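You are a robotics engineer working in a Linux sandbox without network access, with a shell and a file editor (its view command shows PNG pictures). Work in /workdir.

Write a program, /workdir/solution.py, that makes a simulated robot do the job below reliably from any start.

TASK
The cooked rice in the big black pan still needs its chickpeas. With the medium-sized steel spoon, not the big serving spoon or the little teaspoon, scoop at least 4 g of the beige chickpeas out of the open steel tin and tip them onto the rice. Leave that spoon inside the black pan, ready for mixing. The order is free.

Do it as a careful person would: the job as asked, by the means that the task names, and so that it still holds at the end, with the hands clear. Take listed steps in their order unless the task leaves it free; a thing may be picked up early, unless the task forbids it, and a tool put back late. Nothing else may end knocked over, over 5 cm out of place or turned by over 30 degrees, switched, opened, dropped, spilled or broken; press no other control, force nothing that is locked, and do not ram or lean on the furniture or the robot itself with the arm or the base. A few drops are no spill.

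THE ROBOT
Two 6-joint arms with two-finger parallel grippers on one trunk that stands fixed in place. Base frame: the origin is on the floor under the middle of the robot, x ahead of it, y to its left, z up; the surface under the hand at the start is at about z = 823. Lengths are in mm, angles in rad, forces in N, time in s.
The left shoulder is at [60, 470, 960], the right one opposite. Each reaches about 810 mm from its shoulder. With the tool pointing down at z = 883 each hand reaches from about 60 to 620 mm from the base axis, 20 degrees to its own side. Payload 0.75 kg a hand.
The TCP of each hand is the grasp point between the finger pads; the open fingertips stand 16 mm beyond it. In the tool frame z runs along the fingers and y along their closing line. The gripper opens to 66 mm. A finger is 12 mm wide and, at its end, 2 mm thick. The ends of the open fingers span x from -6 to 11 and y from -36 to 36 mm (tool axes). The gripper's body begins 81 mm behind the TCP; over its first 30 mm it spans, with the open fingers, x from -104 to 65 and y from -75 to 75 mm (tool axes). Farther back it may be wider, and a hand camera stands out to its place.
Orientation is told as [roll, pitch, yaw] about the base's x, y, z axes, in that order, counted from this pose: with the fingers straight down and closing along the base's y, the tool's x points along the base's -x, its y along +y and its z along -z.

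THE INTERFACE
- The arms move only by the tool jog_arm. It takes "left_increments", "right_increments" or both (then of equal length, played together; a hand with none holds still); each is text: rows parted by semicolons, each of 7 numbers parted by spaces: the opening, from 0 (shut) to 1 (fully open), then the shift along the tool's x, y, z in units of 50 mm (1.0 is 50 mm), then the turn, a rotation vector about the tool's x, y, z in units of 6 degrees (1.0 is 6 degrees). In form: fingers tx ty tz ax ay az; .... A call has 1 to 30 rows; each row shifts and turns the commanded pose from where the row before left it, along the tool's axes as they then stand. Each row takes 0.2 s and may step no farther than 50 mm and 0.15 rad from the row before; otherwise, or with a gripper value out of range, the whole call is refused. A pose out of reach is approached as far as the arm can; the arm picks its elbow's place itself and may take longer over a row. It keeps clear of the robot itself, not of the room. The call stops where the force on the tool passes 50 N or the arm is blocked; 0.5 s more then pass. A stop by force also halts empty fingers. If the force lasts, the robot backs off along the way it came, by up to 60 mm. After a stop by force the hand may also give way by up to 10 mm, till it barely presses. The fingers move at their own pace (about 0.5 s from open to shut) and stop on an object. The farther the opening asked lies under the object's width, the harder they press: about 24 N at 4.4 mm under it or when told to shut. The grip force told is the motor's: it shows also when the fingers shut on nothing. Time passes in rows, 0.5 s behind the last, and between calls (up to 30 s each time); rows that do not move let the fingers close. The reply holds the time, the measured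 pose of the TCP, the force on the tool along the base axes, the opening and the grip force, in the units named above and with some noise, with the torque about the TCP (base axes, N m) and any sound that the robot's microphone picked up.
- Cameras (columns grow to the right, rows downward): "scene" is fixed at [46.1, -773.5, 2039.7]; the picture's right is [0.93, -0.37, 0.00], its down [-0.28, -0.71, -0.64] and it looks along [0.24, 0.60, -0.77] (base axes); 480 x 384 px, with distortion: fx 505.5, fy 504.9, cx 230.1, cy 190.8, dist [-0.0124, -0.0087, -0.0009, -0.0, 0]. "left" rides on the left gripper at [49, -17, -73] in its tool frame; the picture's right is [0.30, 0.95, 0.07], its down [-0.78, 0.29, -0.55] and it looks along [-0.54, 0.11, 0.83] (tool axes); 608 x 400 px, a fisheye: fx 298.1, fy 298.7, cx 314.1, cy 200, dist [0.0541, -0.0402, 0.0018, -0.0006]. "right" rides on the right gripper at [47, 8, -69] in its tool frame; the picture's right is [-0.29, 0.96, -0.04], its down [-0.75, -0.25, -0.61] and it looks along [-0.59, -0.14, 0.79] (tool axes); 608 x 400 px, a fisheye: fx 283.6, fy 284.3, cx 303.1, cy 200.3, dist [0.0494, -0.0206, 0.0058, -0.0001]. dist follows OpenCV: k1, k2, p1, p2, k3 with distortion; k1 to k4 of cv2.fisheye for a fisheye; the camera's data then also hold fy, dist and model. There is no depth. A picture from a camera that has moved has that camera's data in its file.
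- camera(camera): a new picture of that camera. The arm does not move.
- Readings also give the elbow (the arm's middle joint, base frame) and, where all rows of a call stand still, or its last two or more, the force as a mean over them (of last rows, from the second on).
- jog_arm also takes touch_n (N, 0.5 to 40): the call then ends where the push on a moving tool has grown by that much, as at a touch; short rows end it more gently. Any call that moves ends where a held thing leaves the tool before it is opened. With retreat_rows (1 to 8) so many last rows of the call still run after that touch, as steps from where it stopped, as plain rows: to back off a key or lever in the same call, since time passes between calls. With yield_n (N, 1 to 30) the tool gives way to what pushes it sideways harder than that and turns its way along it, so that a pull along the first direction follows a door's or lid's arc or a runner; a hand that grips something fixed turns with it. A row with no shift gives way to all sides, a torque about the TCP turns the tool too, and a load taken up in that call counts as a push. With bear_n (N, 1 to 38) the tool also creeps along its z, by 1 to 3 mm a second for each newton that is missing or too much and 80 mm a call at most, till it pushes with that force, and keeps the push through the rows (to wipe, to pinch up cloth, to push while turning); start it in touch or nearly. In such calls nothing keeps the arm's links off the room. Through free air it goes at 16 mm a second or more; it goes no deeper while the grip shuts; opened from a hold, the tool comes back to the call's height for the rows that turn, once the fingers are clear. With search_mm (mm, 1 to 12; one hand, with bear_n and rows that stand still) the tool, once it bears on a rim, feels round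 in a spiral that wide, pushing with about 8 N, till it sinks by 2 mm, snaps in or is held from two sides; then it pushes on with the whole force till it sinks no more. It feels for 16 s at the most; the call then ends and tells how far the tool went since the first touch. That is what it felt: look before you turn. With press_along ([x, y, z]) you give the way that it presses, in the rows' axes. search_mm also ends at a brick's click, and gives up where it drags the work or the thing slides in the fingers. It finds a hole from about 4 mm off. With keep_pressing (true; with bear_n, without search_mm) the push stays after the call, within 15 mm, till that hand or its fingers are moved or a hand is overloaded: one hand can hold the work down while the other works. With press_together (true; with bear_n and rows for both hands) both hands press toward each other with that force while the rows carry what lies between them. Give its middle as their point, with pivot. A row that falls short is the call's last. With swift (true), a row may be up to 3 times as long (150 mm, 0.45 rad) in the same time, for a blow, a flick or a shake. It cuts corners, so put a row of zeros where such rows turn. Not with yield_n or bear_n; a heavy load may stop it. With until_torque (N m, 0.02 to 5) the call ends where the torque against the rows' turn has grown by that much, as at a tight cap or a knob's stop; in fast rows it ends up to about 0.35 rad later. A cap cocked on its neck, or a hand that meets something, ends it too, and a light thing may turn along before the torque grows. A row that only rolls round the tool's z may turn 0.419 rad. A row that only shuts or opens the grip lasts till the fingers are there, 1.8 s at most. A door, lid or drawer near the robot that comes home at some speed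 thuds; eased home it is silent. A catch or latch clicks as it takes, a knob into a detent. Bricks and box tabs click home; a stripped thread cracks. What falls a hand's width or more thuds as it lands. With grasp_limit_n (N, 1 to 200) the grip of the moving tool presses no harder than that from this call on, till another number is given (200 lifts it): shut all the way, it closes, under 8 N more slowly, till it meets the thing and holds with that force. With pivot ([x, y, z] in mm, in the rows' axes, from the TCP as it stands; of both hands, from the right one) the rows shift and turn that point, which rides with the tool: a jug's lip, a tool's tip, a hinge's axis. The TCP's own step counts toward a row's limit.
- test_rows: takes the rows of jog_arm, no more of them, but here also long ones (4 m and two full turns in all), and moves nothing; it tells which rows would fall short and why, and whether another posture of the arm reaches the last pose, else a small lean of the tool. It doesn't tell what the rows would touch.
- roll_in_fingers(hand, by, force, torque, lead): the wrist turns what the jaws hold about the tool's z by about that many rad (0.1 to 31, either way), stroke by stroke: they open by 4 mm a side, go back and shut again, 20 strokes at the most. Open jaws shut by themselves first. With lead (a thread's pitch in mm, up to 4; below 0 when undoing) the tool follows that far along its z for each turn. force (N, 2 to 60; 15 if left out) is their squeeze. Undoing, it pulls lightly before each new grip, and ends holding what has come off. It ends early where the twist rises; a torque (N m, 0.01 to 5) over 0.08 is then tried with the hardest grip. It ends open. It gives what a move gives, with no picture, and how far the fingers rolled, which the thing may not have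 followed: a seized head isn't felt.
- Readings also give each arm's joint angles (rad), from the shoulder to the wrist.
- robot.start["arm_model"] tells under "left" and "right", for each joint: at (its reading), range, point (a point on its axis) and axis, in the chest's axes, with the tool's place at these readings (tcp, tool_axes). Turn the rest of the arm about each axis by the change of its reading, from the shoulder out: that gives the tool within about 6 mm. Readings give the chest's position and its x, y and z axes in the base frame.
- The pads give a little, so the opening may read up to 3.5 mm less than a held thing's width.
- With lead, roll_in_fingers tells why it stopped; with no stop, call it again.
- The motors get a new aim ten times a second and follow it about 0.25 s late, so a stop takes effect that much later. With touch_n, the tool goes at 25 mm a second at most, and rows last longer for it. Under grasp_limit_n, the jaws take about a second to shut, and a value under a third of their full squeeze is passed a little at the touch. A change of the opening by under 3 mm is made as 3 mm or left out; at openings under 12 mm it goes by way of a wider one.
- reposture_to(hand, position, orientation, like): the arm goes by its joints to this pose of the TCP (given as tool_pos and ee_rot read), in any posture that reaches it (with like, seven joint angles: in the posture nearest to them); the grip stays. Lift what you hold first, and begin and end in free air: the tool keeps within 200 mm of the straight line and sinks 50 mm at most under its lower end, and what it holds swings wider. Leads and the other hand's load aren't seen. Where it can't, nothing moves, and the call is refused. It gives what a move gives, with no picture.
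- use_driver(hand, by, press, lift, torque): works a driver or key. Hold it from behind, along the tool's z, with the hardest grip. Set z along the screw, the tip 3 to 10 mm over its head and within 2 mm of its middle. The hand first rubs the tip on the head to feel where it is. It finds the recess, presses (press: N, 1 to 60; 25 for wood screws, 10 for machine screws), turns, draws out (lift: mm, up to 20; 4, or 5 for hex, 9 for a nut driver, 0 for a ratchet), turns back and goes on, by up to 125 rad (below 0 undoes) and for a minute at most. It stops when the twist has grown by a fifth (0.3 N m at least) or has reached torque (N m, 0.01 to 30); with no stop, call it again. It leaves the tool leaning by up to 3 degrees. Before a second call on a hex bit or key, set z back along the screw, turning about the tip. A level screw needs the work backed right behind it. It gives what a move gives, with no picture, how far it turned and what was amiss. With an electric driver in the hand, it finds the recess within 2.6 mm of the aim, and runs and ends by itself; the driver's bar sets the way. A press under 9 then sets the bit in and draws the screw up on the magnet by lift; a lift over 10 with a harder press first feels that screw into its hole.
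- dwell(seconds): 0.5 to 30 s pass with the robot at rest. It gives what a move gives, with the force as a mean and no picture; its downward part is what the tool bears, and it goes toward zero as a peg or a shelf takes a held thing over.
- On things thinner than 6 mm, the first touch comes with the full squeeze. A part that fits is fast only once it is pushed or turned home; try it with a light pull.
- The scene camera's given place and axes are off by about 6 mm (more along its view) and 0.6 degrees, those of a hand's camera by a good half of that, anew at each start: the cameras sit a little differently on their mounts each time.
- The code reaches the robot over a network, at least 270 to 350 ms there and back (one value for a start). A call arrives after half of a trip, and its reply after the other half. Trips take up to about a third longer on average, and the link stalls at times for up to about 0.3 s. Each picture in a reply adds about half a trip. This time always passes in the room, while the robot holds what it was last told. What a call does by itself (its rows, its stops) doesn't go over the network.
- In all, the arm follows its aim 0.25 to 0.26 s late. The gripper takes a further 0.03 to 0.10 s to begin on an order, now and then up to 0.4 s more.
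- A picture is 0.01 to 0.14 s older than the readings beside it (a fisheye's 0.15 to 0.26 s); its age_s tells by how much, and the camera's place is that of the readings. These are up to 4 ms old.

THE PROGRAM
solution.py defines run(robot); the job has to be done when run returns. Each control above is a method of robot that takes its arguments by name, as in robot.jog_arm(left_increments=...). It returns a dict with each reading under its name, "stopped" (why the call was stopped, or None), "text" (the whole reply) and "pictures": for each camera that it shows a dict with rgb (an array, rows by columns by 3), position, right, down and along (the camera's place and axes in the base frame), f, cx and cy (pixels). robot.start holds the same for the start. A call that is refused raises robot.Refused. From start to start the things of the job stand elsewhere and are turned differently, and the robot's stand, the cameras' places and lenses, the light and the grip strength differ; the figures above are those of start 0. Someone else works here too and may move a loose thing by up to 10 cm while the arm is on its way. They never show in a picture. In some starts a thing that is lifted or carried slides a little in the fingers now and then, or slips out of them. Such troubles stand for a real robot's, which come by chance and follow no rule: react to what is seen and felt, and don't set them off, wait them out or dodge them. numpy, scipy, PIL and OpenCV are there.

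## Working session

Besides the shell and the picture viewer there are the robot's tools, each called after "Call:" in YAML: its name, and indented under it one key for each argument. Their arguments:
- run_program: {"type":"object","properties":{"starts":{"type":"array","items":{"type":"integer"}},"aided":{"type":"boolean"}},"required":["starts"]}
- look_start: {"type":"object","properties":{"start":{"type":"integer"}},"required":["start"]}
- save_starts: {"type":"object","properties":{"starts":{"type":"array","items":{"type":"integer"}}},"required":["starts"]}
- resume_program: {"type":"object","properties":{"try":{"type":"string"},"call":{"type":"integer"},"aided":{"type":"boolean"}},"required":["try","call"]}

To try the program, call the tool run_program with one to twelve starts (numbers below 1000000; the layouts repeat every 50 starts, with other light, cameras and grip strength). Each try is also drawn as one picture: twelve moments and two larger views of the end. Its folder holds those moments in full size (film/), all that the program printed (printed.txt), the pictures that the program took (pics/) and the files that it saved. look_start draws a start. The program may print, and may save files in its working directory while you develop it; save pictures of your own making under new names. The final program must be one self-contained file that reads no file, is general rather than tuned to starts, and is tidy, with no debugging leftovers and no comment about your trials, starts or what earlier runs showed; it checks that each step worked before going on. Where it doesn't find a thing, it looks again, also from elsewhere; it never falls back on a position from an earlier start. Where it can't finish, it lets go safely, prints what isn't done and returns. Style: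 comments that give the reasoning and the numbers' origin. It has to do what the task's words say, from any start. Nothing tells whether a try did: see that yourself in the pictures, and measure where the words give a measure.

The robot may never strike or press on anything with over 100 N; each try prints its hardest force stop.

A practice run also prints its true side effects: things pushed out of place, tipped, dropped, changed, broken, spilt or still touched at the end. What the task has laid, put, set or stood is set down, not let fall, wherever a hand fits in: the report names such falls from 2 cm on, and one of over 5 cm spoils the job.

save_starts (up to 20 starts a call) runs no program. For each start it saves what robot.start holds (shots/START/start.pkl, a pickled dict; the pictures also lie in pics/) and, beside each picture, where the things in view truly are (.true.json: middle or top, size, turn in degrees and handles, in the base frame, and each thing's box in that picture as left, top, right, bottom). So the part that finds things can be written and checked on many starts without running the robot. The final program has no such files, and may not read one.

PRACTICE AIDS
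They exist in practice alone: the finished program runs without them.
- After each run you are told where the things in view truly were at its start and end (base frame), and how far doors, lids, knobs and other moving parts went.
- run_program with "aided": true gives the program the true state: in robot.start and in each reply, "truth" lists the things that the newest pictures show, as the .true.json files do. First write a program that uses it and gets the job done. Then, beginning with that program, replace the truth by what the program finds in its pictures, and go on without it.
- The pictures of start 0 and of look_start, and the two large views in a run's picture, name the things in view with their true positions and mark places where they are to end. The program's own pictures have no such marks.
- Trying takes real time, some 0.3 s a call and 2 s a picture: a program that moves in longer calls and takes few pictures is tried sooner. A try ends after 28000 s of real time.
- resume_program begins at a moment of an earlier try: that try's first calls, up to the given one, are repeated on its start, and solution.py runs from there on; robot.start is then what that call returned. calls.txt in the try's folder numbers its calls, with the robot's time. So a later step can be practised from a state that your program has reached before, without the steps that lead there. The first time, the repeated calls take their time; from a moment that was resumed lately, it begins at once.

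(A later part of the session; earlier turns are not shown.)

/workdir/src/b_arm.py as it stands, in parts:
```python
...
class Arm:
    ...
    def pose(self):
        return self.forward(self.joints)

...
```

```bash
cd /workdir; cat > dev/t.sh <<'EOF'
#!/bin/bash
# t.sh run [from [to]] : the trace after the survey, shortened
grep -v "survey/" /workdir/runs/$1/trace.txt | awk -v a=${2:-0} -v b=${3:-9999} '/^  #/{n=substr($1,2)+0} n>=a&&n<=b' | grep -v "^  File\|^    \|Traceback" | sed 's/work\///; s/  */ /g; s/\[ /[/g; s/ \]/]/g; s/; the commanded pose.*//' | cut -c1-230
EOF
chmod +x dev/t.sh; dev/t.sh 016_start21
```

```text
counter 828 tin [394. -192. 928.] rice [486. 96. 870.] 42.0 [array([602., -176., 920.]), array([618., -298., 920.])]
spot [306.2 -296.4 828.] -11.117078909427011 0.8284169044345617 1.0 [0.52, 0.52]
 #44 t108 L watch/swing p[461. 122.9 1034.5] err[1.7 3.5 -0.5] op66.0/66.0 F[-23 22 -12]
 #45 cam left watch/look
 #46 t113 L park/swing p[228.4 470.1 1121.8] err[-1.6 0.1 1.8] op66.0/66.0 F[9 -2 9]
hold (0, np.float64(16.302976560574535), (180, 0, 0))
 #47 t119 R pick_up/swing p[311.7 -296.4 979.5] err[-1.4 1.3 1.7] op66.0/66.0 F[1 2 6]
 #48 t121 R pick_up/move p[314.2 -296.6 900.2] err[1.1 1.1 2.5] op66.0/39.9 F[2 2 6] | c[-11.5 1.8 63.1] h[-37.9 1.8 64.] y-11 t5
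 #49 cam right pick_up/look
close [-0.6 -1. 0.] [0. 0. -0.2] 0.8978720903396606 0.8382353
 #50 t124 R pick_up/move p[310.8 -298.6 848.] err[-1.5 0. 0.2] op66.0/26.1 F[2 2 6] | c[-8.1 -1.1 11.] h[-34.6 -1. 12.2] y-11 t5
 #51 t125 R pick_up/move p[311.5 -298.6 847.6] err[-0.9 0.1 -0.2] op66.0/26.1 F[2 2 7] | c[-8.8 -0.9 10.6] h[-35.3 -0.7 11.6] y-11 t5
 #52 cam right pick_up/look
 #53 t127 R pick_up/shut_on_spoon/grip p[311.8 -299.1 847.6] op66.0/5.0 F[0 1 6] | c[-9.3 -1.3 10.6] h[-35.7 -1. 10.6] y-11 t20
 #54 t130 R pick_up/move p[312. -299.5 975.4] err[-0.4 -0.8 -2.4] op66.0/4.6 F[0 1 -10] | c[-9.4 -1.6 10.4] h[-35.9 -1.1 10.5] y-11 t20
 #55 cam right pick_up/look
meeting (np.float64(65.80957731638969), (500, -140, 15, 50)) 44
 #56 t134 R regrasp/swing p[527.6 -147. 1037.1] err[1.7 0.8 -6.6] op66.0/4.6 F[-21 -4 0] | c[-9.2 -1.1 9.9] h[-35.9 -0.4 10.2] y14 t105
 #57 t141 L regrasp/swing p[482.7 -74.1 1057.4] err[-1.2 -2.7 0.9] op36.0/4.6 F[-14 16 1] | c[23.9 2.9 72.1] h[-3.5 1.5 71.8] y14 t105
 #58 cam left regrasp/look
 #59 t144 L regrasp/move p[503.6 -139.6 1053.5] err[1.6 -0.6 -3.3] op36.0/4.6 F[-17 21 2] | c[18.3 3.4 3.6] h[-9.2 2. 3.] y14 t105
 #60 t145 L regrasp/move p[503.5 -139.3 1045.8] err[1.4 -0.3 -10.9] op36.0/4.6 F[15 -16 -3] | c[13.3 9.2 4.] h[-14.2 7.8 3.2] y14 t105
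 #61 t146 L regrasp/move p[502.7 -139.9 1046.3] err[0.7 -0.9 -10.5] op36.0/4.6 F[17 -17 -4] | c[14.2 9.5 3.6] h[-13.2 8. 2.9] y14 t105
 #62 t147 L regrasp/move p[503.1 -140.2 1051.8] err[1. -1.1 -5.] op36.0/4.6 F[8 -8 -6] | c[17.7 5.1 3.3] h[-9.8 3.7 2.6] y14 t105
 #63 t148 L regrasp/shut_on_spoon/grip p[504.8 -139. 1054.] op5.6/4.6 F[12 -11 -1] | c[16.9 1.4 3.8] h[-8.9 0.2 2.4] y13 t106
 #64 t150 R regrasp/let_go/grip p[528. -146.9 1037.5] op5.6/35.6 F[3 1 2] | c[-11. 0.8 9.5] h[-36.8 1.9 10.8] y13 t106
 #65 t152 R regrasp/let_go/move p[551.7 -232.7 1036.9] err[0.4 1.1 -0.5] op5.6/35.6 F[-23 0 1] | c[-11.6 1.6 98.6] h[-37.4 3. 99.9] y13 t106
 #66 cam right regrasp/look
 #67 t158 R regrasp/swing p[446.2 -241.6 1131.3] err[1.8 -0.4 0.] op5.6/49.5 F[11 9 7]
 #68 t160 R regrasp/move p[420.1 -155.4 1132.7] err[-0.5 -1. 1.7] op5.6/49.5 F[-7 -12 -8]
 #69 t162 R regrasp/move p[477.1 -147.8 1084.1] err[0.7 -3.1 2.3] op5.6/49.5 F[-11 -9 -4] | c[3.8 1.4 56.9] h[5. 0.8 31.] y13 t106
 #70 t164 R regrasp/move p[477.8 -146.2 1081.5] err[1.3 -1.5 -0.3] op5.6/49.5 F[-9 -11 -5] | c[2.3 -0.3 54.6] h[3.6 -0.8 28.7] y13 t106
 #71 t165 R regrasp/move p[476.1 -143.4 1081.8] err[-0.3 1.3 -0.] op5.6/49.5 F[-9 -12 -4] | c[2. -3.7 55.6] h[3.3 -4. 29.7] y13 t106
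 #72 cam right regrasp/look
 #73 t167 R regrasp/shut_on_spoon/grip p[478.2 -145.2 1082.6] op5.6/2.0 F[-7 -10 0] | c[4. 2.8 56.] h[4.3 -0.9 29.9] y19 t94
 #74 t168 L regrasp/let_go/grip p[504.2 -139.1 1053.2] op35.6/1.7 F[2 -4 -6] | c[16.3 -0.7 -2.1] h[-10.1 -1.2 -0.3] y22 t95
 #75 t170 L regrasp/let_go/move p[463. -89.1 1054.7] err[-22.8 -17.5 1.7] op35.6/1.7 F[17 -19 -5] | c[39.8 13.7 50.5] h[13.6 14.5 53.6] y23 t95
 #76 t176 L regrasp/park/swing p[223.5 467.8 1123.] err[-6.5 -2.2 3.] op65.3/1.7 F[11 -2 9]
way [394. -192. 828.] -25 34.03478493466389
 #77 t181 R scoop/swing p[288.1 -217.4 1092.7] err[-1.6 -1. 0.9] op65.3/1.7 F[6 10 3] | c[13.7 4.9 56.1] h[8.4 1.2 30.5] y-5 t55
 #78 t182 R scoop/move p[308.4 -213. 1081.9] err[-2. -2. -1.7] op65.3/1.7 F[-6 -9 -9] | c[12.2 5.4 56.7] h[8.5 0.5 31.] y-7 t65
 #79 cam right scoop/look
tin seen [array([1., 0., 0.])]
 #80 t186 R scoop/move p[337.3 -203.7 1018.6] err[1.7 0.6 -0.] op65.3/1.7 F[1 1 7] | c[9.7 4.1 57.3] h[7.1 0.3 30.8] y-8 t77
 #81 t190 R scoop/move p[327.5 -207.2 959.8] err[0. -0.7 -1.] op65.3/1.7 F[2 5 6] | c[9.9 3.8 57.3] h[7.7 -0.1 30.4] y7 t55
 #82 cam right scoop/look
 #83 t196 R scoop/move p[286.9 -218.9 944.7] err[1.7 -1.3 2.] op65.3/1.7 F[2 1 6] | c[8.5 3. 57.1] h[7. -0.5 30.7] y11 t19
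 #84 t200 R scoop/move p[245.3 -228.4 988.8] err[0.2 -0.2 1.2] op65.3/2.0 F[2 9 -12] | c[7.8 3.2 57.3] h[6.8 -0.6 30.8] y11 t4
 #85 cam right scoop/look
way [471. 76. 870.] -20 113.29346664218178
 #86 t206 R pour/move p[342.2 -3.4 1031.8] err[1.3 1.6 -7.7] op65.3/2.0 F[-5 -11 2] | c[9.4 3. 57.5] h[7.7 -1.1 31.4] y29 t3
 #87 t212 R pour/move p[356.4 18.6 996.1] err[-5.6 2.5 -3.5] op65.3/1.7 F[-5 -16 -2] | c[9.5 2.8 57.6] h[7.8 -1. 32.] y36 t73
 #88 t215 R pour/move p[348.6 2.2 1049.3] err[1. 2.7 -8.6] op65.3/1.7 F[4 16 -1] | c[10.8 3.5 57.] h[8.5 -0.3 31.6] y25 t31
 #89 cam right pour/look
 #90 t219 R swing p[281.8 -280.2 1073.8] err[-1. -2.8 2.3] op65.3/1.7 F[6 9 4] | c[9.2 3. 59.2] h[8.1 -0.8 33.5] y23 t45
 #91 t223 L watch/swing p[458.4 122.2 1033.1] err[-0.9 2.8 -1.8] op65.3/1.7 F[-22 22 -11]
 #92 cam left watch/look
 #93 t228 L park/swing p[226.3 467. 1123.] err[-3.7 -3. 3.] op65.3/1.7 F[8 -2 10]
way [394. -192. 828.] -25 34.03478493466389
 #94 t230 R scoop/swing p[287.1 -218.4 1093.] err[-2.6 -2.1 1.2] op65.3/1.7 F[-2 -10 -7] | c[9.1 4.1 60.1] h[8. -0.3 33.7] y11 t55
 #95 t231 R scoop/move p[310.6 -209.8 1083.7] err[0.2 1.1 0.] op65.3/1.7 F[-6 -9 -9] | c[8.2 3.7 59.8] h[7.1 0.9 33.9] y9 t65
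 #96 cam right scoop/look
tin seen [array([2., -3., 0.])]
 #97 t235 R scoop/move p[336.7 -204.7 1018.2] err[1.2 -0.4 -0.4] op65.3/1.7 F[2 1 7] | c[8.5 3.8 60.1] h[7.9 -0.2 33.7] y8 t77
 #98 t239 R scoop/move p[328.2 -205.8 961.5] err[0.8 0.7 0.7] op65.3/1.7 F[1 2 6] | c[8.7 3.9 59.7] h[7.6 0.2 34.] y11 t55
 #99 cam right scoop/look
 #100 t244 R scoop/move p[286.3 -216.3 943.5] err[1.1 1.4 0.9] op65.3/1.7 F[1 0 7] | c[9.1 3. 62.9] h[7.4 -0.6 36.5] y12 t19
 #101 t249 R scoop/move p[245.9 -227.5 988.4] err[0.8 0.7 0.9] op65.3/1.7 F[2 8 -12] | c[12.4 2.9 62.8] h[9.4 -0.7 36.9] y10 t4
 #102 cam right scoop/look
way [471. 76. 870.] -20 113.29346664218178
 #103 t255 R pour/move p[342.5 -4.2 1037.2] err[1.6 0.7 -2.3] op65.3/1.7 F[-5 -13 3] | c[12.3 3.3 63.7] h[10.6 -0.1 37.5] y28 t4
 #104 t261 R pour/move p[355.7 20.3 997.3] err[-6.3 4.2 -2.3] op65.3/1.7 F[-4 -11 -1] | c[13.1 3.7 63.3] h[11.4 -0.1 37.7] y36 t73
 #105 t264 R pour/move p[348.2 1.9 1049.2] err[0.5 2.4 -8.6] op65.3/1.7 F[4 17 -1] | c[12.8 4.2 63.] h[10.4 -0.6 37.2] y26 t30
 #106 cam right pour/look
 #107 t268 R swing p[281.7 -278.9 1073.9] err[-1.1 -1.5 2.4] op65.3/1.7 F[6 8 2] | c[11.5 2.9 61.8] h[10.1 -0.3 36.7] y22 t44
 #108 t272 L watch/swing p[457.7 121.6 1034.6] err[-1.6 2.2 -0.3] op65.3/1.7 F[-24 22 -12]
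 #109 cam left watch/look
 #110 t277 L park/swing p[229.1 466.8 1121.5] err[-0.9 -3.2 1.5] op65.3/1.7 F[8 -2 10]
second meeting 92.51408190867349 (420, 60, 90, 25, 180) 62
 #111 t282 R lay_spoon/swing p[296.1 -185.1 1086.9] err[-2.6 -2.1 -2.5] op65.3/1.7 F[-6 -7 -9] | c[13.5 4.3 63.1] h[10.7 0.4 37.1] y67 t121
 #112 t287 R lay_spoon/swing p[334.4 -75.6 1084.5] err[-2.9 -0.7 -1.1] op65.3/1.7 F[-6 -6 -1] | c[11.8 3.4 63.1] h[9.7 -0.3 37.5] y73 t110
 #113 t292 R lay_spoon/swing p[416.7 7.4 1043.6] err[-0.3 2.2 -3.5] op65.3/1.7 F[-15 -10 -1] | c[10.6 3.3 63.3] h[9.5 -0.2 37.1] y86 t30
 #114 t296 L lay_spoon/swing p[423.7 87.6 1086.5] err[4. -0.6 -0.7] op35.6/1.7 F[-18 16 -10] | c[9.5 3.9 72.5] h[-16.8 1.1 70.7] y86 t30
 #115 cam left lay_spoon/look
 #116 t299 L lay_spoon/move p[419.1 61.7 1029.7] err[-0.3 -0.5 -3.4] op35.6/1.7 F[2 -2 6] | c[8.2 9. 10.1] h[-18.1 6.6 8.1] y86 t30
 #117 t300 L lay_spoon/move p[410. 55.1 1033.3] err[-9.4 -7.2 0.2] op36.0/1.7 F[-9 13 -11] | c[15.7 15.9 7.1] h[-10.2 15.2 6.1] y87 t30
 #118 t301 L lay_spoon/move p[410.1 53.7 1030.3] err[-9.4 -8.6 -2.8] op35.6/1.7 F[16 -15 6] | c[16.4 15.7 4.6] h[-10. 15.2 2.9] y87 t30
 #119 t302 L lay_spoon/move p[414.8 57.6 1034.3] err[-4.7 -4.6 1.2] op35.6/1.7 F[-5 3 -7] | c[14.3 11.2 9.9] h[-12. 10.4 8.3] y87 t30
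 #120 t304 L lay_spoon/shut_on_spoon/grip p[417.8 59.8 1034.3] op7.6/1.7 F[0 -1 0] | c[14.1 0.3 10.1] h[-12.3 2.2 8.5] y94 t30
 #121 t305 R lay_spoon/let_go/grip p[416.9 8.3 1045.4] op7.3/29.7 F[-4 -3 2] | c[1.4 2.3 63.9] h[2.3 -0.5 38.1] y92 t30
 #122 t307 R lay_spoon/let_go/move p[421.5 -62.4 1069.8] err[4.2 3.8 -4.9] op7.3/29.7 F[14 10 0]
 #123 t313 R lay_spoon/park/swing p[228.6 -470.7 1120.8] err[-1.4 -0.7 0.8] op7.3/29.7 F[8 1 6]
 #124 t316 L lay_spoon/move p[476.2 98.5 968.9] err[1.5 0.6 -3.6] op7.3/29.7 F[-22 21 -2] | c[14.4 1.8 10.] h[-12.6 1.6 8.8] y91 t4
 #125 t318 L lay_spoon/move p[474.9 96.8 892.7] err[0.1 -1.1 -6.8] op7.3/29.7 F[10 -11 5] | c[13.1 1.2 9.8] h[-12.9 1.2 7.6] y91 t4
 #126 t319 L lay_spoon/move p[472.6 97.8 888.8] err[-2.1 -0.1 -10.7] op7.3/29.7 F[24 -24 2] | c[13.1 1.6 8.9] h[-12.9 1.5 7.6] y91 t4
 #127 t320 L lay_spoon/move p[472.3 98.6 890.4] err[-2.5 0.7 -9.1] op7.3/29.7 F[-3 1 -3] | c[13.3 1.8 9.6] h[-12.7 2. 8.2] y90 t4
 #128 t322 L lay_spoon/move p[474.5 97.7 897.7] err[-0.2 -0.2 -1.8] op7.3/29.7 F[23 -22 -1] | c[14.2 1.5 9.8] h[-12.8 2.5 8.6] y91 t4
 #129 cam left lay_spoon/look
 #130 t324 L lay_spoon/move p[476.1 99.5 885.2] err[1.4 1.6 -0.3] op7.3/29.7 F[12 -11 6] | c[12.5 0.9 9.2] h[-13.5 1.8 7.2] y91 t4
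 #131 cam left lay_spoon/look
 #132 t326 L lay_spoon/let_go/grip p[476.4 99.8 885.2] op24.4/29.7 F[-7 7 0] | c[13.2 1.7 6.2] h[-12.8 1.5 4.2] y91 t5
 #133 t328 L lay_spoon/let_go/move p[476.3 101.1 976.9] err[0.5 1.4 6.7] op24.4/29.7 F[-25 22 -10] | c[13. 0.2 97.8] h[-13.1 -0.1 96.1] y91 t5
 #134 t331 L lay_spoon/watch/swing p[429.6 147.3 1081.] err[-3.1 4.6 4.5] op65.3/29.7 F[14 -14 5]
 #135 cam left lay_spoon/watch/look
CPU 18.126409981
```

```bash
cd /workdir && for a in "016_start0 68" "016_start7 51" ; do echo == $a; dev/t.sh $a | grep -v " cam "; done; echo == 1; dev/t.sh 016_start1 66 | grep -v " cam " | grep "grip\|scoop\|pour\|swing"
```

```text
== 016_start0 68
 #69 t152 R pick_up/shut_on_spoon/grip p[480.9 -103.7 841.8] op66.0/5.8 F[-7 -9 4] | c[-0.4 5.9 13.1] h[-20.5 5.3 29.7] y-175 t12
 #70 t155 R pick_up/move p[397.9 -114.2 934.7] err[-0.1 -1.7 -7.3] op66.0/5.8 F[9 14 -4] | c[0.2 4.5 13.7] h[-19.9 4. 30.3] y-175 t12
meeting (np.float64(15.277994194877525), (460, -140, 0, 50)) 18
 #72 t161 R regrasp/swing p[369.5 -92.9 917.6] err[1.2 -0.1 -2.6] op66.0/5.2 F[-18 -11 0] | c[-1.9 1.5 13.6] h[-25.5 -0.2 26.8] y-86 t64
 #73 t166 R regrasp/swing p[487.2 -153.7 1035.5] err[1. 1.2 0.5] op66.0/5.2 F[-24 -6 4] | c[5.3 -0.1 17.3] h[-18. -1.7 30.1] y16 t75
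 #74 t172 L regrasp/swing p[460.5 -68.6 1056.] err[-1. 0. -1.2] op36.0/5.2 F[-15 15 1] | c[26.9 2.6 69.4] h[1.5 4.3 74.4] y16 t75
 #76 t175 L regrasp/move p[461.1 -139.7 1053.3] err[0. -1.1 -4.1] op36.0/5.2 F[-19 22 1] | c[24.5 3.2 -1.8] h[-0.8 5.5 3.3] y16 t75
 #77 t177 L regrasp/move p[461.3 -139.8 1055.] err[0.2 -1.2 -2.4] op36.0/5.2 F[2 -1 -1] | c[25.5 1.9 -1.9] h[0.1 4. 3.2] y16 t75
 #78 t178 L regrasp/move p[461.6 -139.8 1056.7] err[0.5 -1.2 -0.7] op36.0/5.2 F[-1 2 0] | c[26.3 0.4 -2.] h[1. 2.5 3.2] y16 t75
 #79 t179 L regrasp/shut_on_spoon/grip p[462. -139.8 1056.6] op6.0/4.5 F[0 0 0] | c[26.6 -0.6 -1.9] h[-0.1 1.7 2.3] y13 t67
 #80 t180 R regrasp/let_go/grip p[488.5 -154.6 1036.2] op1.8/35.5 F[-5 -1 3] | c[4.6 5.6 17.7] h[-16.6 1.2 32.7] y7 t51
 #81 t182 R regrasp/let_go/move p[532.9 -223.4 1000.1] err[0.8 0.6 1.1] op1.5/35.5 F[-29 -3 6] | c[4.1 7.6 107.2] h[-17.1 3.2 122.2] y7 t51
 #83 t188 R regrasp/swing p[409.5 -137.6 1030.2] err[16.9 -10.6 -9.4] op1.5/52.5 F[38 11 2] | c[17.7 -28.9 -35.2] h[0. -9.4 -38.4] y-42 t50
 #84 t192 R regrasp/swing p[361.4 -178.3 1063.] err[-15.5 43.1 -70.] op1.5/51.0 F[-11 -10 -7] | c[5.4 -22.1 -26.6] h[-19. -19.9 -15.6] y-137 t26 STOP stopped in row 15 (right hand): the arm was blocked (hand on the other arm)
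<run_path>.Trouble: the right arm stopped: stopped in row 15 (right hand): the arm was blocked (hand on the other arm)

CPU 23.477819549
== 016_start7 51
 #52 t127 R pick_up/shut_on_spoon/grip p[288.3 -265. 842.4] op66.0/4.4 F[-5 -6 19] | c[-76.3 -35.3 -8.4] h[-99.8 -44.3 -16.] y-94 t35
 #53 t130 R pick_up/move p[289.5 -267.2 968.4] err[1.8 0.2 0.6] op66.0/1.6 F[2 1 -11] | c[-73.7 -45.7 6.6] h[-96.2 -58.2 1.7] y-103 t49
meeting (np.float64(77.82530276907235), (420, -60, 0, 70)) 48
 #55 t137 R regrasp/swing p[316.7 -114. 1052.9] err[-1.1 -0.3 -3.6] op66.0/1.6 F[-13 -8 -4] | c[-70.6 -44. 7.3] h[-93. -56.2 2.3] y114 t62
 #56 t144 R regrasp/swing p[447. -71.3 1043.] err[-1.2 3. 0.3] op66.0/1.6 F[-7 -4 3] | c[-72. -46.3 8.2] h[-94.4 -58.3 3.2] y16 t67
 #57 t148 L regrasp/swing p[348.7 180.8 1106.1] err[-0.3 3.2 -2.5] op36.0/1.6 F[-12 6 -4]
 #58 t152 L regrasp/swing p[418.4 10.9 1049.6] err[-0.1 -2. -3.4] op36.0/1.6 F[-11 9 2] | c[-42.8 50.4 73.5] h[-65.2 62.6 77.4] y15 t67
 #60 t155 L regrasp/move p[416.3 -58.4 1051.7] err[-2.4 -1.3 -1.5] op35.8/1.2 F[-16 16 1] | c[-24. 51.3 39.5] h[-42.9 62.5 52.5] y44 t75
 #61 t157 L regrasp/move p[415.6 -59.9 1051.] err[-3.1 -2.9 -2.2] op35.8/1.2 F[-15 17 1] | c[-22.7 51.4 39.] h[-42.9 63.1 53.] y45 t75
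 #62 t158 L regrasp/move p[415.8 -59.9 1051.3] err[-2.9 -2.9 -1.9] op35.6/1.2 F[-6 8 -2] | c[-22.7 51. 39.1] h[-42. 63.1 53.1] y45 t75
 #63 t159 L regrasp/move p[416.8 -59.4 1051.8] err[-1.9 -2.3 -1.4] op35.6/1.2 F[-11 9 -4] | c[-23.6 50.1 39.6] h[-43. 62.1 53.6] y45 t75
 #64 t161 L regrasp/shut_on_spoon/grip p[417.3 -59.8 1053.8] op0.0/1.2 F[-6 4 -2] | c[-29.5 44.6 34.4] h[-48.8 56.6 48.4] y45 t74
<run_path>.Trouble: the left fingers shut on nothing

CPU 16.565485468
== 1
 #68 t164 R regrasp/swing p[366.9 -180.3 1157.7] err[-1.5 2. 1.7] op5.0/50.2 F[2 0 -8]
 #75 t174 R regrasp/shut_on_spoon/grip p[405.2 -97.3 1090.2] op4.8/1.9 F[11 18 7] | c[-0.7 -2.4 61.1] h[-0.3 -5.8 34.9] y10 t96
 #76 t175 L regrasp/let_go/grip p[419.5 -98.2 1055.] op36.0/1.7 F[13 -11 0] | c[22.7 4.1 4.1] h[-3.3 4.5 6.8] y13 t97
 #78 t183 L regrasp/park/swing p[226.3 471.3 1120.6] err[-3.7 1.3 0.6] op66.0/1.7 F[8 -1 6]
 #79 t188 R scoop/swing p[293.4 -204.5 1092.1] err[-0.9 -1.8 5.4] op66.0/1.7 F[6 12 4] | c[19.9 2.5 59.2] h[14.5 -2.1 34.4] y-4 t54
 #80 t190 R scoop/move p[314.1 -199.3 1079.8] err[-0.7 -2.5 1.2] op66.0/1.7 F[-7 -10 -8] | c[19.6 1.2 59.6] h[14.3 -3.3 33.6] y-9 t65
 #82 t194 R scoop/move p[340.9 -189.9 1013.7] err[1. -0.3 0.1] op66.0/1.7 F[2 0 5] | c[11.5 0.5 59.8] h[10.8 -3.6 33.4] y11 t77
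 #83 t198 R scoop/move p[330.7 -190.9 956.8] err[-1. 1. 1.] op66.0/1.7 F[1 2 7] | c[10.7 3. 60.6] h[10.6 -1.8 34.7] y17 t56
 #85 t203 R scoop/move p[290. -204.2 938.2] err[0.2 -0.3 0.3] op66.0/1.7 F[2 3 7] | c[10.5 4.9 61.1] h[10.6 0.3 35.] y16 t20
 #86 t208 R scoop/move p[249.6 -214.5 985.] err[-0.3 0.9 2.5] op66.0/1.7 F[2 8 -14] | c[10.9 6. 60.9] h[10.4 2.3 34.2] y15 t4
 #88 t214 R pour/move p[297.7 18.2 1030.3] err[-0.6 1.5 -0.2] op66.0/1.4 F[-5 -12 3] | c[26.1 4.9 64.3] h[23.5 1.4 38.5] y31 t5
 #89 t220 R pour/move p[317.9 39. 989.7] err[0.4 -0.5 -0.9] op66.0/1.4 F[-3 -17 0] | c[18.8 -4. 64.2] h[16.8 -8. 38.8] y39 t73
 #90 t223 R pour/move p[303.8 23.4 1038.5] err[-0.9 1.7 -10.4] op66.0/1.4 F[2 18 -3] | c[26. 1.9 63.9] h[22.3 -1.8 38.1] y30 t31
 #92 t228 R swing p[286.1 -279.6 1072.2] err[-0.7 -2.2 5.7] op66.0/0.0 F[6 9 3] | c[30.9 1. 63.4] h[28.8 -1.3 36.9] y20 t40
 #93 t231 L watch/swing p[410.9 157.3 1026.6] err[3.2 3.5 0.6] op66.0/0.0 F[-15 14 -7]
 #95 t235 L park/swing p[229.8 466.3 1121.7] err[-0.2 -3.7 1.7] op66.0/0.0 F[9 -1 8]
 #96 t238 R scoop/swing p[291.3 -204.7 1086.] err[-3. -2. -0.8] op66.0/0.0 F[-3 -11 -8] | c[31.5 -1. 64.8] h[28.8 -4.2 38.6] y6 t51
 #97 t239 R scoop/move p[314.6 -195.6 1079.3] err[-0.3 1.1 0.6] op66.0/0.0 F[-7 -9 -8] | c[31.5 -2.8 64.6] h[28.7 -5. 38.4] y3 t61
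 #99 t243 R scoop/move p[340.4 -189.1 1011.9] err[0.6 0.5 -1.7] op66.0/0.0 F[2 1 6] | c[25.4 -6.1 64.7] h[24. -8.1 38.5] y12 t72
 #100 t247 R scoop/move p[333.7 -191.8 966.3] err[1.9 0.1 10.5] op66.0/0.0 F[-1 -2 -1] | c[21.5 0.2 56.1] h[23.8 -0.6 30.] y25 t59 STOP stopped in row 12 (right hand): the held thing left the tool
```

```bash
cd /workdir && cat > dev/s.sh <<'EOF'
#!/bin/bash
# s.sh run : only the spoon's place in the hand
/workdir/dev/t.sh "$@" | grep "| c\|STOP\|>>" | sed 's/ p\[[^]]*\]//; s/ F\[[^]]*\]//; s/shut_on_spoon/shut/' | { [ -z "$ERR" ] && sed 's/ err\[[^]]*\]//' || cat; }
EOF
chmod +x dev/s.sh; ERR=1 dev/s.sh 016_start1 52 78; for a in 016_start10 016_start25; do echo == $a; dev/s.sh $a | grep -v "regrasp/move\|lay_spoon/move\|pick_up/move"; done
```

```text
 #53 t126 R pick_up/shut/grip op66.0/5.5 | c[-8.7 2. 14.1] h[-35.3 1.5 14.1] y103 t3
 #54 t129 R pick_up/move err[-0.5 -2.7 -2.9] op66.0/5.5 | c[-9.5 2.7 13.9] h[-36. 1.6 15.] y102 t3
 #56 t134 R regrasp/swing err[-2.3 -0. -0.2] op66.0/5.0 | c[-11.9 -6.1 8.6] h[-38.2 -6.6 7.5] y-157 t45
 #57 t140 R regrasp/swing err[-1.2 2.7 0.8] op66.0/5.0 | c[-4.3 -4.9 6.6] h[-30.2 -5.7 5.7] y5 t93
 #58 t145 L regrasp/swing err[-1.3 1.1 -3.7] op36.0/5.0 | c[22.2 10.8 79.] h[-4.3 10. 79.4] y5 t93
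 #60 t148 L regrasp/move err[-2.9 0.8 -5.] op36.0/5.0 | c[23.3 10.7 8.6] h[-3.1 10.8 9.1] y5 t93
 #61 t150 L regrasp/move err[-0.7 -1.6 -1.1] op36.0/5.0 | c[25.6 7.1 6.1] h[-0.8 6.9 6.9] y5 t93
 #62 t151 L regrasp/move err[-0.4 -1.2 -2.] op36.0/5.0 | c[24.6 7.5 6.5] h[-1.9 7.1 7.3] y5 t93
 #63 t152 L regrasp/move err[-0.1 -1.2 -3.2] op36.0/5.0 | c[23.4 7.7 6.6] h[-3. 7.4 7.2] y5 t93
 #64 t154 L regrasp/shut/grip op5.0/5.0 | c[23.6 5. 7.4] h[-2.9 4.5 7.] y5 t93
 #65 t155 R regrasp/let_go/grip op5.0/36.0 | c[-3.5 -2.4 6.6] h[-30. -2.6 5.7] y5 t93
 #66 t157 R regrasp/let_go/move err[0.2 -1. -6.2] op5.0/36.0 | c[-9.9 -5.1 97.6] h[-35.8 -5.9 96.6] y5 t93
 #70 t168 R regrasp/move err[-2.1 1.6 -0.2] op5.0/50.2 | c[-3.5 -6.9 63.4] h[-3.7 -9.2 37.6] y4 t93
 #71 t170 R regrasp/move err[-0.7 0.5 -4.6] op5.0/50.2 | c[-4.6 -5.1 58.9] h[-4.8 -7.8 33.1] y4 t93
 #72 t171 R regrasp/move err[0.7 1.4 -4.] op5.0/50.2 | c[-2.3 -6.1 58.8] h[-2.8 -8.7 33.] y4 t93
 #73 t172 R regrasp/move err[1.2 0.1 -2.4] op5.0/50.2 | c[-1.3 -5. 59.9] h[-1.7 -7.5 34.] y4 t93
 #75 t174 R regrasp/shut/grip op4.8/1.9 | c[-0.7 -2.4 61.1] h[-0.3 -5.8 34.9] y10 t96
 #76 t175 L regrasp/let_go/grip op36.0/1.7 | c[22.7 4.1 4.1] h[-3.3 4.5 6.8] y13 t97
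 #77 t177 L regrasp/let_go/move err[-15.3 -12.8 -8.8] op36.0/1.7 | c[22.2 18.7 58.7] h[-3.8 21. 60.6] y18 t97
== 016_start10
 #56 t131 R pick_up/shut/grip op65.9/4.1 | c[-8.1 0.3 9.] h[-34.3 1.1 9.] y17 t6
 #59 t139 R regrasp/swing op65.9/4.1 | c[-10.4 -2.7 9.5] h[-36.9 -2.7 8.7] y3 t94
 #60 t145 L regrasp/swing op36.0/4.1 | c[16.1 8.8 76.2] h[-10.3 8.3 75.8] y3 t94
 #66 t153 L regrasp/shut/grip op6.7/4.1 | c[12.5 2.2 3.9] h[-13.6 0.7 3.6] y3 t94
 #67 t154 R regrasp/let_go/grip op6.4/36.0 | c[-10.9 3. 10.] h[-37.3 3. 10.2] y2 t96
 #68 t156 R regrasp/let_go/move op6.4/36.0 | c[-12.6 0.2 100.8] h[-39. 0.4 101.2] y2 t96
 #74 t170 R regrasp/shut/grip op6.2/2.0 | c[-0.5 1.4 51.1] h[-0.3 -1.4 24.8] y8 t94
 #75 t171 L regrasp/let_go/grip op36.1/2.0 | c[14.2 0.9 0.5] h[-12.2 0.9 2.2] y12 t96
 #76 t173 L regrasp/let_go/move op36.1/2.0 | c[24.5 12.7 58.4] h[-1.9 12.8 60.5] y13 t96
 #78 t184 R scoop/swing op65.9/2.0 | c[5.6 2.1 51.2] h[4.6 -1.4 25.4] y14 t55
 #79 t185 R scoop/move op65.9/1.8 | c[5.4 1.4 51.6] h[4.6 -1.4 25.6] y12 t65
 #81 t189 R scoop/move op65.9/2.0 | c[6.2 1.1 51.1] h[5.4 -2.6 25.7] y8 t77
 #82 t194 R scoop/move op65.9/2.0 | c[5. 2.4 51.4] h[4.4 -2.4 25.5] y16 t56
 #84 t199 R scoop/move op65.9/2.0 | c[4.7 3.5 52.] h[4. -1.3 26.8] y17 t20
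 #85 t203 R scoop/move op65.9/2.0 | c[4.8 3.9 53.5] h[4.4 0.1 26.5] y17 t3
 #87 t209 R pour/move op65.9/2.0 | c[5.7 4. 52.8] h[5.1 -0.4 26.9] y40 t3
 #88 t215 R pour/move op65.9/2.0 | c[8.5 1.5 51.9] h[8.7 -3.3 26.2] y48 t72
 #89 t218 R pour/move op65.9/1.8 | c[11.2 2.3 51.4] h[12. -1.1 24.9] y42 t31
 #91 t223 R swing op65.9/1.8 | c[10.5 2.4 50.6] h[11.4 -1.5 24.9] y31 t45
 #95 t232 R scoop/swing op65.9/1.8 | c[10.1 2.6 51.] h[11.4 -1.9 24.6] y20 t55
 #96 t234 R scoop/move op65.9/1.8 | c[9.8 2.7 51.] h[10.3 -1.2 24.6] y20 t65
 #98 t238 R scoop/move op65.9/1.8 | c[10. 1.9 50.2] h[11. -1.6 23.6] y24 t78
 #99 t242 R scoop/move op65.9/1.8 | c[10.8 2.6 51.] h[11.2 -1.2 25.6] y20 t56
 #101 t247 R scoop/move op65.9/1.8 | c[10. 2.5 51.7] h[11.2 -1. 26.] y20 t20
 #102 t252 R scoop/move op65.9/2.0 | c[10.5 4.3 52.6] h[11.2 -0.4 26.5] y19 t3
 #104 t257 R pour/move op65.9/2.0 | c[12.2 4. 52.3] h[12.2 -0.4 25.7] y43 t3
 #105 t263 R pour/move op65.9/1.7 | c[9.9 1.2 51.1] h[11.7 -2.8 24.9] y49 t74
 #106 t267 R pour/move op65.9/1.7 | c[12.4 2.4 50.6] h[13.3 -2.5 25.1] y44 t32
 #108 t271 R swing op65.9/1.7 | c[12.1 2.9 50.7] h[13.1 -1. 24.9] y32 t45
 #112 t281 R lay_spoon/swing op65.9/0.0 STOP stopped in row 8 (right hand): the held thing left the tool
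== 016_start25
 #52 t131 R pick_up/shut/grip op66.1/5.3 | c[-6.8 -3.6 10.6] h[-32.8 -3.6 10.6] y-3 t3
 #55 t140 R regrasp/swing op66.1/5.6 | c[-6.4 3.2 14.8] h[-32.3 2.4 14.9] y3 t91
 #56 t145 L regrasp/swing op36.1/5.6 | c[23.7 1.5 65.6] h[-3.1 2.3 65.5] y3 t91
 #59 t150 L regrasp/shut/grip op7.3/5.6 | c[24.1 -2.1 -0.9] h[-2.4 -2.6 -1.1] y3 t91
 #60 t151 R regrasp/let_go/grip op7.3/35.6 | c[-4.9 3.5 15.6] h[-32.2 3.5 14.7] y3 t91
 #61 t154 R regrasp/let_go/move op7.3/35.6 | c[-9.5 2. 102.9] h[-36.4 1.5 103.1] y3 t91
 #70 t172 R regrasp/shut/grip op7.3/1.7 | c[6.2 5.7 61.6] h[5.7 2.8 35.8] y6 t93
 #71 t173 L regrasp/let_go/grip op36.4/1.4 | c[23.4 -3.5 -5.9] h[-2.6 -3.1 -4.1] y11 t95
 #72 t175 L regrasp/let_go/move op36.4/1.7 | c[18.2 10.7 45.8] h[-8.1 14.4 47.5] y15 t95
 #74 t186 R scoop/swing op66.1/1.4 | c[6.7 5.3 63.8] h[3. 1.8 37.8] y7 t54
 #75 t188 R scoop/move op66.1/1.4 | c[5.5 5.7 64.] h[2.3 2.5 38.4] y3 t65
 #77 t192 R scoop/move op66.1/1.4 | c[3.2 6. 65.4] h[1.3 1.5 39.2] y2 t77
 #78 t197 R scoop/move op66.1/1.4 | c[3.9 5.4 64.4] h[2.3 2. 38.6] y13 t55
 #80 t202 R scoop/move op66.1/1.4 | c[3.3 4.5 63.5] h[1.4 1. 37.6] y16 t19
 #81 t207 R scoop/move op66.1/1.7 | c[3.9 4.8 63.7] h[2.6 0.1 37.9] y16 t4
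 #83 t212 R pour/move op66.1/1.7 | c[7.8 4.2 64.5] h[4.5 0. 39.5] y31 t4
 #84 t218 R pour/move op66.1/1.4 | c[12. 9.4 64.8] h[8.8 6.3 38.6] y38 t73
 #85 t222 R pour/move op66.1/1.4 | c[16.3 4.3 66.1] h[10.3 0.5 39.9] y21 t29
 #87 t226 R swing op66.1/1.4 | c[18.5 3.1 67.8] h[12.1 -0.5 41.6] y11 t43
 #91 t237 R scoop/swing op66.1/1.4 | c[17.7 4.5 66.6] h[11.7 1.3 40.4] y-2 t53
 #92 t239 R scoop/move op66.1/1.4 | c[18.1 5.8 67.1] h[11.7 2.2 41.6] y-9 t63
 #94 t243 R scoop/move op66.1/1.4 | c[26.6 3.4 64.7] h[16.6 1. 39.9] y-38 t74
 #95 t247 R scoop/move op66.1/1.4 | c[25.4 3.7 63.9] h[15.9 0.4 39.4] y-14 t52
 #97 t252 R scoop/move op66.1/1.4 | c[27.1 2.4 63.1] h[17.2 -0.3 38.2] y-3 t16
 #98 t257 R scoop/move op66.1/1.1 | c[28.9 3.5 62.2] h[20. 0.1 37.9] y0 t7
 #100 t263 R pour/move op66.1/1.1 | c[28.4 3.3 62.8] h[19.5 -0.1 38.2] y18 t8
 #101 t269 R pour/move op66.1/0.0 | c[34.8 3.8 62.] h[25. 2. 37.4] y22 t67
 #102 t273 R pour/move op66.1/0.0 | c[29.6 0.1 62.5] h[21.2 -1.9 37.6] y15 t27
 #104 t277 R swing op66.1/0.0 | c[31.3 -0.5 63.2] h[22.7 -2.3 38.2] y3 t41
 #108 t290 R lay_spoon/swing op66.1/0.0 | c[39.4 2.6 64.7] h[30.4 0.8 39.8] y85 t119
 #109 t296 R lay_spoon/swing op66.1/0.0 | c[40.5 -6.1 65.7] h[31. -7.3 41.1] y89 t113
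 #110 t301 R lay_spoon/swing op66.1/0.0 | c[31.4 -1.8 68.1] h[22.4 -3.1 43.8] y69 t13
 #111 t305 L lay_spoon/swing op36.1/0.0 | c[12.3 27.1 69.] h[-12.1 17.8 68.4] y69 t12
 #117 t313 L lay_spoon/shut/grip op0.0/0.0 | c[15. 29.8 7.5] h[-10.4 20.6 6.9] y69 t12
```

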